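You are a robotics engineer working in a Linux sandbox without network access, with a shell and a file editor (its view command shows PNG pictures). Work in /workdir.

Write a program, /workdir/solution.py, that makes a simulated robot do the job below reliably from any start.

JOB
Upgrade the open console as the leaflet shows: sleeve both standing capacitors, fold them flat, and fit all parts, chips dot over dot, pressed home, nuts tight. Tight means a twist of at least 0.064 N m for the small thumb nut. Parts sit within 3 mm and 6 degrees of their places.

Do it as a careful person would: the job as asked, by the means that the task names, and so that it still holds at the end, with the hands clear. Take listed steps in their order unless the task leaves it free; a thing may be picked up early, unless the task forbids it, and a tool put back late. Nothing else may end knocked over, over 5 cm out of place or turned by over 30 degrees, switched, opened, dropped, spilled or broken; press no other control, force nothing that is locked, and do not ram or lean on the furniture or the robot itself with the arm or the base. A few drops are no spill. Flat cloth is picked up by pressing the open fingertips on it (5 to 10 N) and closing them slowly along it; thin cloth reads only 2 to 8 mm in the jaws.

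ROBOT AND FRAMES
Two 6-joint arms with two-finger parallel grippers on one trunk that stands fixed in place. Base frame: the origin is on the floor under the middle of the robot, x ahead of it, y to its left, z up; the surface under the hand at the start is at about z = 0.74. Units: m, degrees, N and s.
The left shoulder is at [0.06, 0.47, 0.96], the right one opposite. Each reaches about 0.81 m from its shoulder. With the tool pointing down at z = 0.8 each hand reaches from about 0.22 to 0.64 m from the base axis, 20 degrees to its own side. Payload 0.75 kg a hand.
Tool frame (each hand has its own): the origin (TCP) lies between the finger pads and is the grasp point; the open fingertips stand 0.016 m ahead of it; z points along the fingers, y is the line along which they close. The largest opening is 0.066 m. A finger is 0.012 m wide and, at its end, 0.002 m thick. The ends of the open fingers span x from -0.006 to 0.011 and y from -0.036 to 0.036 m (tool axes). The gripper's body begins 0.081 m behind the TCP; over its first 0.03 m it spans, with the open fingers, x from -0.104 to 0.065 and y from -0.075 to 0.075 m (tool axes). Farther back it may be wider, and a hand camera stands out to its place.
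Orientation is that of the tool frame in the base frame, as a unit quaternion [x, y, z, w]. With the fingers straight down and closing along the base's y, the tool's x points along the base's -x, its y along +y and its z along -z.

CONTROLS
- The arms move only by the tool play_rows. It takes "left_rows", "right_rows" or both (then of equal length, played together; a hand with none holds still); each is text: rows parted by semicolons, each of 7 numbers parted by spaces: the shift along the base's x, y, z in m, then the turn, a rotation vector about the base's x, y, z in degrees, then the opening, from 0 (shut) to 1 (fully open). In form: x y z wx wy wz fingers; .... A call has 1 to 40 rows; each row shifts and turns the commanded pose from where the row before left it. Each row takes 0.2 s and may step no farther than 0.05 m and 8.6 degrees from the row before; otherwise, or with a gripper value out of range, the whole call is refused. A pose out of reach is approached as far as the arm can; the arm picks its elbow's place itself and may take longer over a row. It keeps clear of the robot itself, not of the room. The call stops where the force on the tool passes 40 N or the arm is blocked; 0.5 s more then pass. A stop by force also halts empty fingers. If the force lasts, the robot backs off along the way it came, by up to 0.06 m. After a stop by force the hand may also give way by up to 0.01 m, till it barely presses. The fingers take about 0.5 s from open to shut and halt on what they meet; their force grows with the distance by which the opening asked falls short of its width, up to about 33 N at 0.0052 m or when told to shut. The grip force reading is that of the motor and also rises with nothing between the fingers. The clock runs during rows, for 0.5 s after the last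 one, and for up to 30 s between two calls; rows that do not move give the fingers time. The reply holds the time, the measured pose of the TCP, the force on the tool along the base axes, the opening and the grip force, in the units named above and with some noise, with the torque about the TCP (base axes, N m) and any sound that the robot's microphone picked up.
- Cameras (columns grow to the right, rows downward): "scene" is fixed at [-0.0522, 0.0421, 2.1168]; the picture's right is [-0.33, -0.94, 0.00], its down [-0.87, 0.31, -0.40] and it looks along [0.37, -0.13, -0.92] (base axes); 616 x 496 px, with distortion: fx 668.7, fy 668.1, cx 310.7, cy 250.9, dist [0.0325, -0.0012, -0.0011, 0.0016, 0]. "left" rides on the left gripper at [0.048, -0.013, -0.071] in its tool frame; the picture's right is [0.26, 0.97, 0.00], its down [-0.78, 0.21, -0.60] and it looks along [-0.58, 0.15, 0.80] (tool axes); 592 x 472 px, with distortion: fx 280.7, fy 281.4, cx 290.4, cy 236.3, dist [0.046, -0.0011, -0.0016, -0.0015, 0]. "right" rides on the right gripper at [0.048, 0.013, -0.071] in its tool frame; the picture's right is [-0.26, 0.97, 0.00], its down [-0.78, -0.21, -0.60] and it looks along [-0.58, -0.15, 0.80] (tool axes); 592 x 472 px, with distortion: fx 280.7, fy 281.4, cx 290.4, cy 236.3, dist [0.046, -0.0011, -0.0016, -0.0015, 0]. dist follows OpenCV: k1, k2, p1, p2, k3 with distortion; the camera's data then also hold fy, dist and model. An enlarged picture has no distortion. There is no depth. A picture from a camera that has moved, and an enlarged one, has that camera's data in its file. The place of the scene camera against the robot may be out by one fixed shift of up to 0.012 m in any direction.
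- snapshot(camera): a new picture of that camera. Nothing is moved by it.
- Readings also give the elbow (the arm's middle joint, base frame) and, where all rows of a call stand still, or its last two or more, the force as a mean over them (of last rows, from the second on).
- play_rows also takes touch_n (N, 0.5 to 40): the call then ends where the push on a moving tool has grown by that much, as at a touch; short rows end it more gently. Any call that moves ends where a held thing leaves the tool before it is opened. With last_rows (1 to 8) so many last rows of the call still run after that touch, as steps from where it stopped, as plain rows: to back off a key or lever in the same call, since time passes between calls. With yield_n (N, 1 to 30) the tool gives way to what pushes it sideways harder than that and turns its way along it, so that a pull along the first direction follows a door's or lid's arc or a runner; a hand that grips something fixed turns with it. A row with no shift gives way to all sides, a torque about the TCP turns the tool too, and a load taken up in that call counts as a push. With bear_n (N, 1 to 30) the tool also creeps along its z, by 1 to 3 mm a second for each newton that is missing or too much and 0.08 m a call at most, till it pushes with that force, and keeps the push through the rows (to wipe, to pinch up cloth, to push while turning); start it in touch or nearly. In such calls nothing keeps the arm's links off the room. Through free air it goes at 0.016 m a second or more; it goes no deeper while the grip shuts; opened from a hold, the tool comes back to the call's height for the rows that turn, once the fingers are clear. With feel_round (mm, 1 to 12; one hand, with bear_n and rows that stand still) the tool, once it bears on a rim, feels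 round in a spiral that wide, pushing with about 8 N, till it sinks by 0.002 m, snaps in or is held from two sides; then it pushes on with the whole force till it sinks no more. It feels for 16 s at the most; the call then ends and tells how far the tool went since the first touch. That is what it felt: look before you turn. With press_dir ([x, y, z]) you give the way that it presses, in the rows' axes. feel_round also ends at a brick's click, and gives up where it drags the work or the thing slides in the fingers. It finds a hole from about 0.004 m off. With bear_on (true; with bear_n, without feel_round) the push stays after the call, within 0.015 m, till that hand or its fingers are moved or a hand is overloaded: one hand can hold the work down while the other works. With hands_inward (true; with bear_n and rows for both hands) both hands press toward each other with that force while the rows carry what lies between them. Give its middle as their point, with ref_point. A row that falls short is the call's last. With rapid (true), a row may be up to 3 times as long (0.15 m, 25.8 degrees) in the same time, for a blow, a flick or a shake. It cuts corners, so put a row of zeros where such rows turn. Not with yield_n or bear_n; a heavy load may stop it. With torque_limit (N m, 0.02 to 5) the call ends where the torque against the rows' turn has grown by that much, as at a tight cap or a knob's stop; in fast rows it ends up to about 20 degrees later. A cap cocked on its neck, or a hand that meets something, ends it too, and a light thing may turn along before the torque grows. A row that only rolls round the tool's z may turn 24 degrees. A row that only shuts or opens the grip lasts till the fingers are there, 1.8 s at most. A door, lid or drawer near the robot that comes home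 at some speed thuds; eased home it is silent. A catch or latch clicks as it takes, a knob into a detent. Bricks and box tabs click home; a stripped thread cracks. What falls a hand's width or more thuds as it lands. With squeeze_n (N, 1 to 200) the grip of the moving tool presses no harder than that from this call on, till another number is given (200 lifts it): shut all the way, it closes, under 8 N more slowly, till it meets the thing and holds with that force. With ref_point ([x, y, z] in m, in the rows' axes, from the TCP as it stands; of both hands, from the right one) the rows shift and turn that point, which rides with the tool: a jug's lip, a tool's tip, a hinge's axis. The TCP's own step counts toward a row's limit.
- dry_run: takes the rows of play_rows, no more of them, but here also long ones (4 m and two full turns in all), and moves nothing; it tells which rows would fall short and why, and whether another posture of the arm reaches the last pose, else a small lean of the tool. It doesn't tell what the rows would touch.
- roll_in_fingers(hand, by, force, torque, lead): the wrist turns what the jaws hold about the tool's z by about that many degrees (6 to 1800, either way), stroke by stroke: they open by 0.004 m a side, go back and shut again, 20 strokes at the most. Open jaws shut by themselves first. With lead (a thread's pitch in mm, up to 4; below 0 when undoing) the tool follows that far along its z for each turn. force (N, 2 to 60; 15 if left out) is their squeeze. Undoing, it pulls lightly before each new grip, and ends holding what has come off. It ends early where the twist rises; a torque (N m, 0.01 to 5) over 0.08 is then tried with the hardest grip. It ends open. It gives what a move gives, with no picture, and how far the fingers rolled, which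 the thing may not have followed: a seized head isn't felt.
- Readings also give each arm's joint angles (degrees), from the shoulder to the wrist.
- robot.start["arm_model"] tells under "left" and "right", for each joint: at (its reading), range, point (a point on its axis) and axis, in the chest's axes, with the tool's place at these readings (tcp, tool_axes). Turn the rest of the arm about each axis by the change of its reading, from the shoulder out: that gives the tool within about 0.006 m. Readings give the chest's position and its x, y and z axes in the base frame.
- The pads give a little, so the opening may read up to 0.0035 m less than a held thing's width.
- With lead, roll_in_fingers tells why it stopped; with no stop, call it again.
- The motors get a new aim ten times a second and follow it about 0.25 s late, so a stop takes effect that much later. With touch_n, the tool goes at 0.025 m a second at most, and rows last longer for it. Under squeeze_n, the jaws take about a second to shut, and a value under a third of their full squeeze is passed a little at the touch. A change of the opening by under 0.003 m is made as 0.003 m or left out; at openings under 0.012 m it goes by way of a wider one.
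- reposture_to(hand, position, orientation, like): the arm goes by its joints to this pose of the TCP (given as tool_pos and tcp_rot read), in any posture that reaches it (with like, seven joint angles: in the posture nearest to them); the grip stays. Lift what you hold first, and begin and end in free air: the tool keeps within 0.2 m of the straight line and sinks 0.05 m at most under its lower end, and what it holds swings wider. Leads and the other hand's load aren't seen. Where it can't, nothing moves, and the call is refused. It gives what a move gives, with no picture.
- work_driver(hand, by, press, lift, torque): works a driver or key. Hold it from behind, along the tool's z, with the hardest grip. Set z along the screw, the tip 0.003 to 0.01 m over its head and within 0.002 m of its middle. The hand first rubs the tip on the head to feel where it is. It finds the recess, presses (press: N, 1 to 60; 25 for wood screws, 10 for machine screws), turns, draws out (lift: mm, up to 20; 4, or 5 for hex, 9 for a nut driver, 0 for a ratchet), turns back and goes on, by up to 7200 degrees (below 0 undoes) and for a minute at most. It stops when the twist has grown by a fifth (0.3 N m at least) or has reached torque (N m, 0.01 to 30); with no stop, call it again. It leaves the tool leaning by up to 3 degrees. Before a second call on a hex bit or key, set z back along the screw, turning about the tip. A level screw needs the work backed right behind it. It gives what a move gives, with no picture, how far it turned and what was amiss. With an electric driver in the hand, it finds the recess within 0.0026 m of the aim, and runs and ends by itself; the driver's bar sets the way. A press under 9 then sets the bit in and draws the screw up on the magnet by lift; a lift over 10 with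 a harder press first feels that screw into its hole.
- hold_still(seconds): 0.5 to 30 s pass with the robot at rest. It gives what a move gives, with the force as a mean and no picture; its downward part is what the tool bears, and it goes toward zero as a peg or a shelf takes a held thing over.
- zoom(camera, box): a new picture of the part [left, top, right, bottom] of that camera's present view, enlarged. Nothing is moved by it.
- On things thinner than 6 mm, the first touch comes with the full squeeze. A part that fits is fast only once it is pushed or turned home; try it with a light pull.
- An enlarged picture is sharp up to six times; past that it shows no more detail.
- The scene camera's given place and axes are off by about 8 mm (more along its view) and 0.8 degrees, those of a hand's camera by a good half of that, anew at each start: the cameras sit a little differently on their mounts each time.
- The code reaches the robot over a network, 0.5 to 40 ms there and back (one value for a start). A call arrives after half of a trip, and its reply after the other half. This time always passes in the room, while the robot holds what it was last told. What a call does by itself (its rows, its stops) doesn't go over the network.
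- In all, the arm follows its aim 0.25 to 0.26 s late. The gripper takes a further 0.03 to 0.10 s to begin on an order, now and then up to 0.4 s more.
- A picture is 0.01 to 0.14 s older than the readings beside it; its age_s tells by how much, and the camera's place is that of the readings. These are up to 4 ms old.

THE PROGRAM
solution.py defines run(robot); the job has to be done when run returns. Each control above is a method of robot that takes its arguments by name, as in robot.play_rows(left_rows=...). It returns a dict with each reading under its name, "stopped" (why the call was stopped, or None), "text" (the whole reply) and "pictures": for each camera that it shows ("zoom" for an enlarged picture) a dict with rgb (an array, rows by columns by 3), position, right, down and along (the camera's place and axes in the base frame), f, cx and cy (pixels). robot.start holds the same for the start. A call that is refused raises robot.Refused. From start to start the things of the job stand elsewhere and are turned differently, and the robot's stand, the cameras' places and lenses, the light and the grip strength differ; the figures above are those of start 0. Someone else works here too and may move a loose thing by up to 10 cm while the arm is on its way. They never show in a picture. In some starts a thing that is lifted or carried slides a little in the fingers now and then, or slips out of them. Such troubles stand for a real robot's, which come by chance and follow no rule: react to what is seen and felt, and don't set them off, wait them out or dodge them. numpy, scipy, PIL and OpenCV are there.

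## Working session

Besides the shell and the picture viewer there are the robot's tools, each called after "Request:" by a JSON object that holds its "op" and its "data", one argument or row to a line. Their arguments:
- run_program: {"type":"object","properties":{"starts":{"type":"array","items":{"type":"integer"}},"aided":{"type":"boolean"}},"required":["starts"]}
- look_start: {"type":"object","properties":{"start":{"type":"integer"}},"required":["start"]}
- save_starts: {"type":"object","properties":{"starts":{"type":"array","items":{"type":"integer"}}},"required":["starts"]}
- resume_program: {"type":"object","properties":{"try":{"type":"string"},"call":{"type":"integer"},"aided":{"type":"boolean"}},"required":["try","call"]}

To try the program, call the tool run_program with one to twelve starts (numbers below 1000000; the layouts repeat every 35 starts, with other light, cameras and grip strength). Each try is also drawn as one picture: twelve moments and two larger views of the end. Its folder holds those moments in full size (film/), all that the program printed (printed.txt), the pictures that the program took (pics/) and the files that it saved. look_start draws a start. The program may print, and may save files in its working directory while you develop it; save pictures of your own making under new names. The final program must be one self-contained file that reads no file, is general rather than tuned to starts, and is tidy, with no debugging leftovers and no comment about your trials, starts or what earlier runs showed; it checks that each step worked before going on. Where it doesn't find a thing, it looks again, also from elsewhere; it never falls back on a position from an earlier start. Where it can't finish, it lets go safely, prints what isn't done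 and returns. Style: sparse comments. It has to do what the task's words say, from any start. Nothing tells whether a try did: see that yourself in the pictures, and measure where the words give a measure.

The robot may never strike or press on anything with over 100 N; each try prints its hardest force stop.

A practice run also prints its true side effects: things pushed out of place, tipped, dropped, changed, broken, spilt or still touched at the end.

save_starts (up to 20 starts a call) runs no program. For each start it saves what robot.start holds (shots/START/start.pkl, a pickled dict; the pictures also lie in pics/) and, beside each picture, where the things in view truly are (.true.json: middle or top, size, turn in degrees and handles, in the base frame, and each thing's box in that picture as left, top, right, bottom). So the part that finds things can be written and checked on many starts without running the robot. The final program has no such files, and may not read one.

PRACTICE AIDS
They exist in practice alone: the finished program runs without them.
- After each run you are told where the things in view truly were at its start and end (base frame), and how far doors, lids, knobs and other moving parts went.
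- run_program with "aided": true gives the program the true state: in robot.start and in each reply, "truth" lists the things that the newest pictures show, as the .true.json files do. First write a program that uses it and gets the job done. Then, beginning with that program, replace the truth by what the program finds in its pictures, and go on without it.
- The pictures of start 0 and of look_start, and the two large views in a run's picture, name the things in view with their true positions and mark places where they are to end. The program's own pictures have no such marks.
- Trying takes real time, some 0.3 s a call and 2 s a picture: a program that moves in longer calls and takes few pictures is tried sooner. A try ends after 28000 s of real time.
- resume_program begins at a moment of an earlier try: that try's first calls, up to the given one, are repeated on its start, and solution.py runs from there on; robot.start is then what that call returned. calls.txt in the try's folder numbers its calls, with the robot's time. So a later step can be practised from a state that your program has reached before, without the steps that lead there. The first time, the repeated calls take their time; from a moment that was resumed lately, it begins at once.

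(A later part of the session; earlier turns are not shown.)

```bash
cd /workdir; ls runs | tr '\n' ' '; grep -h -B3 -A2 " pull " runs/00[89]*/log.txt | cut -c1-140 | head -60; echo; grep -H "left thumb\|\] turn 0" runs/01[01]*/log.txt | cut -c6-130; grep -H "RESULT" runs/011*/log.txt | cut -c10-120
```

```text
002_start0 003_start0 004_start15 004_start5 004_start8 005_start0 005_start1 005_start10 005_start12 005_start14 005_start16 005_start19 005_start3 005_start4 005_start6 005_start7 005_start9 006_start12 006_start9 007_start1 007_start5 007_start6 007_start7 007_start9 008_start105 008_start111 008_start146 008_start175 008_start181 008_start35 008_start79 008_start83 009_start107 009_start111 009_start142 009_start146 009_start181 009_start216 009_start75 009_start76 010_start113 010_start142 010_start146 010_start148 010_start188 010_start223 010_start78 010_start83 011_start113 011_start114 011_start151 011_start152 011_start188 011_start192 011_start210 011_start216 011_start39 011_start50 011_start84 011_start86 [86 135s] feel -6.5 [ 0.66 -0.63 -2.11] 9.1
[86 135s] left spacer -2.11
[89 139s] press 6 [ 0.6   0.44 -2.22] [ 0.1 -0.2 14.9] []
[92 142s] pull [-1.77 -5.4   0.69 -5.2 ]
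[95 146s] press 12 [ 1.26  0.65 -2.43] [-0.4 -0.6 15.6] []
[98 150s] pull [ 2.   -4.1   2.18 -3.  ]
[101 153s] press 19 [ 0.58  0.83 -2.41] [-1.1 -0.1 22.2] []
[104 157s] pull [ 0.19 -4.9   3.03 -3.3 ]
[107 161s] press 26 [ 1.62 -0.2  -3.56] [ 7.6  6.9 25.4] []
[110 165s] pull [ 1.12 -2.8   1.67 -5.1 ]
[113 169s] press 31 [ 1.62 -0.39 -4.04] [ 8.5  8.1 25.8] []
[116 173s] pull [-0.16 -4.    0.16 -5.  ]
[124 180s] console 0.7 534.97 [ 0.06  0.01 -0.23 -0.12  0.05  0.01]
[124 180s] RESULT spacer 0.79 [-0.7   0.2   0.63] [-0.02 -0.05  0.  ]
--
[157 218s] feel -6.5 [ 0.54  0.58 -0.62] 9.5
[157 218s] left spacer -0.62
[160 222s] press 6 [-0.34  0.58 -0.71] [ 1.5  1.7 11.3] []
[163 225s] pull [ 1.76 -4.5   3.69 -5.4 ]
[166 229s] press 12 [-0.16  0.85 -0.55] [-1.5 -0.5 16.3] []
[169 233s] pull [ 0.32 -4.3   0.72 -5.9 ]
[172 237s] press 19 [-0.08  1.03 -0.79] [ 5.2  2.7 24.3] []
[175 240s] pull [ 1.26 -5.7   2.71 -4.5 ]
[178 244s] press 26 [ 1.    0.83 -2.23] [-0.2 -1.5 25.3] []
[181 248s] pull [-1.56 -4.6   0.47 -5.5 ]
[184 252s] press 31 [ 0.4   0.69 -3.12] [ 5.6  5.6 26.6] []
[187 256s] pull [-2.44 -4.3  -1.64 -5.8 ]
[195 262s] console 0.84 410.59 [ 0.03  0.08  0.05 -0.2   0.11 -0.05]
[195 262s] RESULT spacer 0.84 [ 0.18 -0.57  0.63] [-0.06 -0.18 -0.  ]
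--
[226 298s] feel -4.5 [ 0.6  -0.03  1.09] 13.0
[226 298s] left upgrade card 1.09
[229 302s] press 6 [0.4  0.56 1.03] [ 1.   0.6 12.1] []
[232 305s] pull [ 4.22 -4.7   4.71 -6.2 ]
[235 309s] press 12 [ 0.64 -0.16  1.22] [-4.9 -2.1 14. ] []
[238 313s] pull [ 2.41 -6.2   4.06 -5.7 ]
[241 317s] press 19 [0.51 0.19 0.09] [-6.5 -5.5 17.6] ['heard: snap']
[244 320s] pull [  0.82  -8.9    1.17 -11.  ]
[247 324s] press 26 [ 2.01  0.24 -0.17] [ 0.3 -0.4 26.1] []
[250 328s] pull [ 0.93 -9.6   1.12 -9.7 ]
[253 332s] press 31 [ 2.16  1.6  -0.55] [-2.  -1.1 31.2] []
[256 336s] pull [  0.4 -10.1   2.3  -9.3]
[264 343s] console 0.3 380.7 [-0.06  4.63 -0.7   0.03 -1.57 -0.55]
[264 343s] RESULT upgrade card 0.61 [ 0.24 -0.37  0.64] [ 0.07 -0.81  1.38]
--
[86 137s] feel -5.5 [ 0.4  -0.78  1.69] 7.5
[86 137s] left modulator lid 1.69
[89 141s] press 6 [ 0.15 -0.08  0.8 ] [ 5.7 -5.3  9.4] ['heard: snap']
[92 144s] pull [ 1.46 -7.3   2.09 -7.1 ]
[95 148s] press 12 [ 0.17 -0.81  0.95] [-6.2  4.6 13.8] []
[98 152s] pull [ 0.94 -7.7   1.56 -9.5 ]
[101 156s] press 19 [-0.44 -1.36  0.84] [ 20.9 -18.2  17.9] []
[104 160s] pull [ 0.82 -8.6   0.88 -9.4 ]
[107 165s] press 26 [-1.02 -2.39  1.01] [ 13.8 -12.6  21.8] []
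[110 169s] pull [ 0.93 -8.4   1.19 -8.6 ]
[113 173s] press 31 [-1.86 -3.01  0.86] [ 12.1 -12.5  25.1] []
[116 177s] pull [  0.23  -9.2    0.65 -10.1 ]
[124 184s] console 0.63 263.88 [-2.33 -1.87 -0.27  0.05  0.27  0.9 ]
[124 184s] RESULT modulator lid 0.94 [-0.11  0.24  1.2 ] [ 0.21 -0.1   0.07]
--

010_start113/log.txt:[202 284s] left thumb nut 3.49
010_start113/log.txt:[205 288s] turn 0 54.68 [-0.25  0.21  7.38] tz -0.06 e5 0.49 13.0 []
010_start113/log.txt:[206 290s] turn 0 150.0 [-0.57  0.19  6.57] tz -0.05 e5 0.4 13.0 []
010_start223/log.txt:[202 273s] left thumb nut 3.42
010_start223/log.txt:[205 280s] turn 0 [-0.85  0.39  2.75] tz 0.03 e5 -0.03 12.9 []
011_start113/log.txt:[272 354s] left thumb nut 4.91
011_start113/log.txt:[274 358s] turn 0 [ 0.71  0.9  10.34] tz -0.0 e5 0.29 13.9 []
011_start114/log.txt:[271 346s] left thumb nut 4.01
011_start114/log.txt:[273 349s] turn 0 [ 0.64 -0.14  9.46] tz -0.07 e5 0.31 13.3 []
011_start210/log.txt:[285 391s] left thumb nut 2.81
011_start210/log.txt:[287 395s] turn 0 [-1.01  1.1   6.85] tz -0.02 e5 0.39 12.9 []
011_start216/log.txt:[276 376s] left thumb nut 5.24
011_start216/log.txt:[278 380s] turn 0 [ 1.48 -3.64 10.79] tz 0.02 e5 0.1 12.9 []
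start113/log.txt:[161 226s] RESULT spacer 0.88 [-0.71  0.19 -0.05] [ 0.15 -0.02 -0.  ]
start113/log.txt:[205 275s] RESULT spacer 0.81 [-0.71  0.    0.22] [ 0.06 -0.14  0.  ]
start113/log.txt:[245 322s] RESULT upgrade card 0.87 [ 0.06 -0.04  0.  ] [-0.07  0.16  0.01]
start113/log.txt:[410 554s] RESULT thumb nut 0.63 [-2.01  4.01  1.56] [0.52 0.48 0.  ]
start114/log.txt:[161 220s] RESULT spacer 0.8 [0.65 0.39 0.14] [0.29 0.35 0.  ]
start114/log.txt:[200 265s] RESULT spacer 0.83 [-0.2   0.37  0.16] [-0.1  0.2 -0. ]
start114/log.txt:[242 312s] RESULT upgrade card 0.85 [ 0.19 -0.01  0.1 ] [-0.2  -0.02 -0.04]
start114/log.txt:[407 518s] RESULT thumb nut 0.75 [-0.2  -0.88 -1.53] [-0.71  1.02 -0.  ]
start151/log.txt:[168 247s] RESULT sleeve 0.88 [-0.46  1.05  0.88] [-6.    0.32  0.  ]
start151/log.txt:[217 312s] RESULT sleeve 0.84 [0.29 0.62 0.45] [-0.5 -0.2 -0. ]
start152/log.txt:[172 254s] RESULT sleeve 0.83 [-0.17  1.03  0.05] [-0.63 -0.03  0.  ]
start152/log.txt:[219 317s] RESULT sleeve 0.93 [0.39 0.9  0.18] [-2.1  -0.15  0.  ]
start188/log.txt:[169 236s] RESULT heat sink 0.56 [-0.53  0.35 -0.29] [ 0.26 -0.11 -0.4 ]
start188/log.txt:[191 261s] RESULT heat sink 0.61 [-1.64 -0.7  -1.88] [-1.19  1.63 -0.49]
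start188/log.txt:[237 313s] RESULT cartridge guide 0.26 [ 0.33 -1.37  1.02] [ 1.05  0.47 -0.1 ]
start188/log.txt:[263 345s] RESULT cartridge guide 0.42 [ 0.34 -5.27  1.41] [-0.49  1.67  1.23]
start188/log.txt:[308 409s] RESULT memory chip 0.77 [ 0.78  0.19 -0.13] [ 0.54 -0.3   0.33]
start188/log.txt:[334 441s] RESULT memory chip 0.55 [-1.07 -0.84  1.9 ] [1.85 4.03 1.07]
start192/log.txt:[157 223s] RESULT heat sink 0.66 [-0.23 -0.14  0.49] [0.68 0.18 0.01]
start192/log.txt:[179 248s] RESULT heat sink 0.68 [ 0.27 -0.23 -0.28] [-0.61 -0.05  1.36]
start192/log.txt:[223 307s] RESULT cartridge guide 0.95 [-0.44  0.34  0.34] [-0.19  0.27 -0.04]
start192/log.txt:[244 333s] RESULT cartridge guide 0.89 [ 0.44 -0.09  0.31] [-0.13 -0.08 -0.03]
start192/log.txt:[285 384s] RESULT memory chip 0.83 [ 0.24  0.06 -0.68] [ 0.71  0.39 -0.06]
start210/log.txt:[167 233s] RESULT spacer 0.83 [-0.57 -0.05  0.33] [ 0.13 -0.15 -0.  ]
start210/log.txt:[214 296s] RESULT spacer 0.86 [ 0.39 -0.56  0.25] [-0.02 -0.24  0.  ]
start210/log.txt:[257 355s] RESULT upgrade card 0.8 [-0.   -0.09 -0.01] [-0.17 -0.01 -0.04]
start210/log.txt:[404 575s] RESULT thumb nut 0.69 [ 0.61  0.1  -0.45] [ 0.41 -2.17  0.  ]
start216/log.txt:[158 216s] RESULT spacer 0.83 [-0.5   0.43 -0.2 ] [ 0.01 -0.14  0.  ]
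start216/log.txt:[199 263s] RESULT spacer 0.86 [-0.43  0.33 -0.06] [ 0.2 -0.2 -0. ]
start216/log.txt:[244 324s] RESULT upgrade card 0.3 [-0.4  -0.47 -1.16] [-1.13 -0.31 -0.19]
start216/log.txt:[417 604s] RESULT thumb nut 0.33 [ 1.63  1.18 -2.26] [-0.1   0.62 -0.  ]
start84/log.txt:[158 237s] RESULT boot chip 0.77 [ 0.71 -0.63 -2.25] [-2.19 -2.46  0.09]
start84/log.txt:[199 286s] RESULT memory chip 0.75 [-0.59 -0.07  0.39] [-2.07  2.29 -0.22]
start84/log.txt:[240 336s] RESULT memory chip 0.7 [-0.12  0.14 -0.32] [0.07 0.15 0.04]
start86/log.txt:[155 220s] RESULT memory chip 0.7 [-0.88 -0.05  1.4 ] [-3.04  3.16 -1.78]
```

```bash
cd /workdir; for f in runs/009*/log.txt runs/01[01]*/log.txt; do grep "left \|press\|RESULT" $f | grep -v "calibr\|plan\|nut\|spacer\|touch" | awk -v f=$(dirname $f | cut -c6-) '/\] left/{printf "\n%s %s %s %s:",f,$4,$5,$6} /snap/{printf " snap@%s%s",$4,$5} /RESULT/{$1="";$2="";$3="";printf " |%s",$0}'; done | cut -c1-170
```

```text
009_start111 upgrade card 1.09: snap@19[0.51 |   upgrade card 0.61 [ 0.24 -0.37 0.64] [ 0.07 -0.81 1.38]
009_start181 modulator lid 1.69: snap@6[ |   modulator lid 0.94 [-0.11 0.24 1.2 ] [ 0.21 -0.1 0.07]
009_start181 heat sink -0.62: |   heat sink 0.67 [-0.27 -0.04 0.27] [0.16 0.02 0.14]
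009_start181 cartridge guide 0.36: |   cartridge guide 0.93 [-0.6 0.42 0.5 ] [-0.04 0.55 -0.08]
009_start181 jack block -0.55: snap@19[-0.33 |   jack block 0.7 [-0.28 -0.01 -1.19] [ 0.24 -0.06 0.01]
009_start75 memory chip 1.76: |   memory chip 0.69 [-0.37 0.47 2.57] [2.66 0.45 0.63]
009_start75 graphics chip -0.03: |   graphics chip 0.83 [0.27 0.04 0.46] [-0.16 0.21 0.36]
009_start76 memory chip 2.16: |   memory chip 0.34 [-1.28 -4. -3.78] [-1.29 -0.98 0.1 ]
009_start76 graphics chip 0.69: |   graphics chip 0.73 [-4.04 3.29 1.62] [0.93 1.84 1.53]
010_start113 upgrade card 0.54: snap@20[-0.19 |   upgrade card 0.87 [-0. 0.04 -0.1 ] [0.06 0.2 0.02]
010_start142 sleeve 2.1 : |   sleeve 0.85 [0.02 1.02 2.13] [ 0.51 -0.06 0. ]
010_start142 sleeve 1.95 : |   sleeve 0.82 [0.23 0.8 2.47] [ 0.17 -0.19 0. ]
010_start148 sleeve 3.31 : |   sleeve 0.94 [0.37 1.18 1.89] [-1.26 -0.15 -0. ]
010_start148 sleeve 2.56 : |   sleeve 0.78 [0.35 0.39 2.55] [ 0.43 -0.35 -0. ]
010_start188 heat sink 15.6: |   heat sink 0.25 [-1.42 -2.51 3.93] [-0.1 3.32 -0.76] |   heat sink 0.12 [ 3.25 -1.57 0.32] [-2.91 -1.6 -1.05]
010_start188 cartridge guide 4.65: |   cartridge guide 0.23 [-1.5 -2.7 1.14] [-1.74 -0.6 0.02] |   cartridge guide 0.4 [ 0.37 -3.78 0.95] [ 0.8 -0.52 -0.33]
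010_start188 memory chip 1.08: |   memory chip 0.76 [0.33 1.74 1.21] [ 0.45 -0.89 0.1 ] snap@24[ |   memory chip 0.55 [-1.08 -0.82 1.8 ] [1.38 3.85 0.69]
010_start223 upgrade card 0.89: snap@20[ |   upgrade card 0.82 [ 0.03 0.03 -0.08] [-0.04 0.17 0.02]
010_start78 boot chip 2.14: |   boot chip 0.7 [ 2.07 -0.04 0.8 ] [-0.22 -0.48 1.4 ] snap@16[ |   boot chip 0.68 [ 0.16 0.58 -0.2 ] [ 1.65 -0.62 0.29]
010_start83 memory chip 1.16: |   memory chip 0.82 [ 0.88 0.06 -0.03] [-0.04 -0.48 0.07] snap@bear12 |   memory chip 0.73 [-0.28 -0.1 0.55] [1.13 0.84 0.8 ]
011_start113 upgrade card 0.56: snap@18[-0.12 |   upgrade card 0.87 [ 0.06 -0.04 0. ] [-0.07 0.16 0.01]
011_start114 upgrade card 1.14: snap@18[-0.27 |   upgrade card 0.85 [ 0.19 -0.01 0.1 ] [-0.2 -0.02 -0.04]
011_start151 sleeve 1.2 : |   sleeve 0.88 [-0.46 1.05 0.88] [-6. 0.32 0. ]
011_start151 sleeve 0.16 : |   sleeve 0.84 [0.29 0.62 0.45] [-0.5 -0.2 -0. ]
011_start152 sleeve 0.16 : |   sleeve 0.83 [-0.17 1.03 0.05] [-0.63 -0.03 0. ]
011_start152 sleeve 1.13 : |   sleeve 0.93 [0.39 0.9 0.18] [-2.1 -0.15 0. ]
011_start188 heat sink -1.52: |   heat sink 0.56 [-0.53 0.35 -0.29] [ 0.26 -0.11 -0.4 ] |   heat sink 0.61 [-1.64 -0.7 -1.88] [-1.19 1.63 -0.49]
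011_start188 cartridge guide -0.28: |   cartridge guide 0.26 [ 0.33 -1.37 1.02] [ 1.05 0.47 -0.1 ] |   cartridge guide 0.42 [ 0.34 -5.27 1.41] [-0.49 1.67 1.23]
011_start188 memory chip 2.62: |   memory chip 0.77 [ 0.78 0.19 -0.13] [ 0.54 -0.3 0.33] snap@press25 |   memory chip 0.55 [-1.07 -0.84 1.9 ] [1.85 4.03 1.07]
011_start192 heat sink -0.63: |   heat sink 0.66 [-0.23 -0.14 0.49] [0.68 0.18 0.01] |   heat sink 0.68 [ 0.27 -0.23 -0.28] [-0.61 -0.05 1.36]
011_start192 cartridge guide 0.28: |   cartridge guide 0.95 [-0.44 0.34 0.34] [-0.19 0.27 -0.04] |   cartridge guide 0.89 [ 0.44 -0.09 0.31] [-0.13 -0.08 -0.03]
011_start192 memory chip -0.17: snap@18[ |   memory chip 0.83 [ 0.24 0.06 -0.68] [ 0.71 0.39 -0.06]
011_start210 upgrade card 1.6: snap@18[-0.14 |   upgrade card 0.8 [-0. -0.09 -0.01] [-0.17 -0.01 -0.04]
011_start216 upgrade card 6.3: |   upgrade card 0.3 [-0.4 -0.47 -1.16] [-1.13 -0.31 -0.19]
011_start84 boot chip 0.79: snap@18[ |   boot chip 0.77 [ 0.71 -0.63 -2.25] [-2.19 -2.46 0.09]
011_start84 memory chip 0.8: snap@18[ |   memory chip 0.75 [-0.59 -0.07 0.39] [-2.07 2.29 -0.22]
011_start84 memory chip 0.88: snap@18[-0.63 |   memory chip 0.7 [-0.12 0.14 -0.32] [0.07 0.15 0.04]
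011_start86 memory chip 0.43: snap@18[-0.41 |   memory chip 0.7 [-0.88 -0.05 1.4 ] [-3.04 3.16 -1.78]
```

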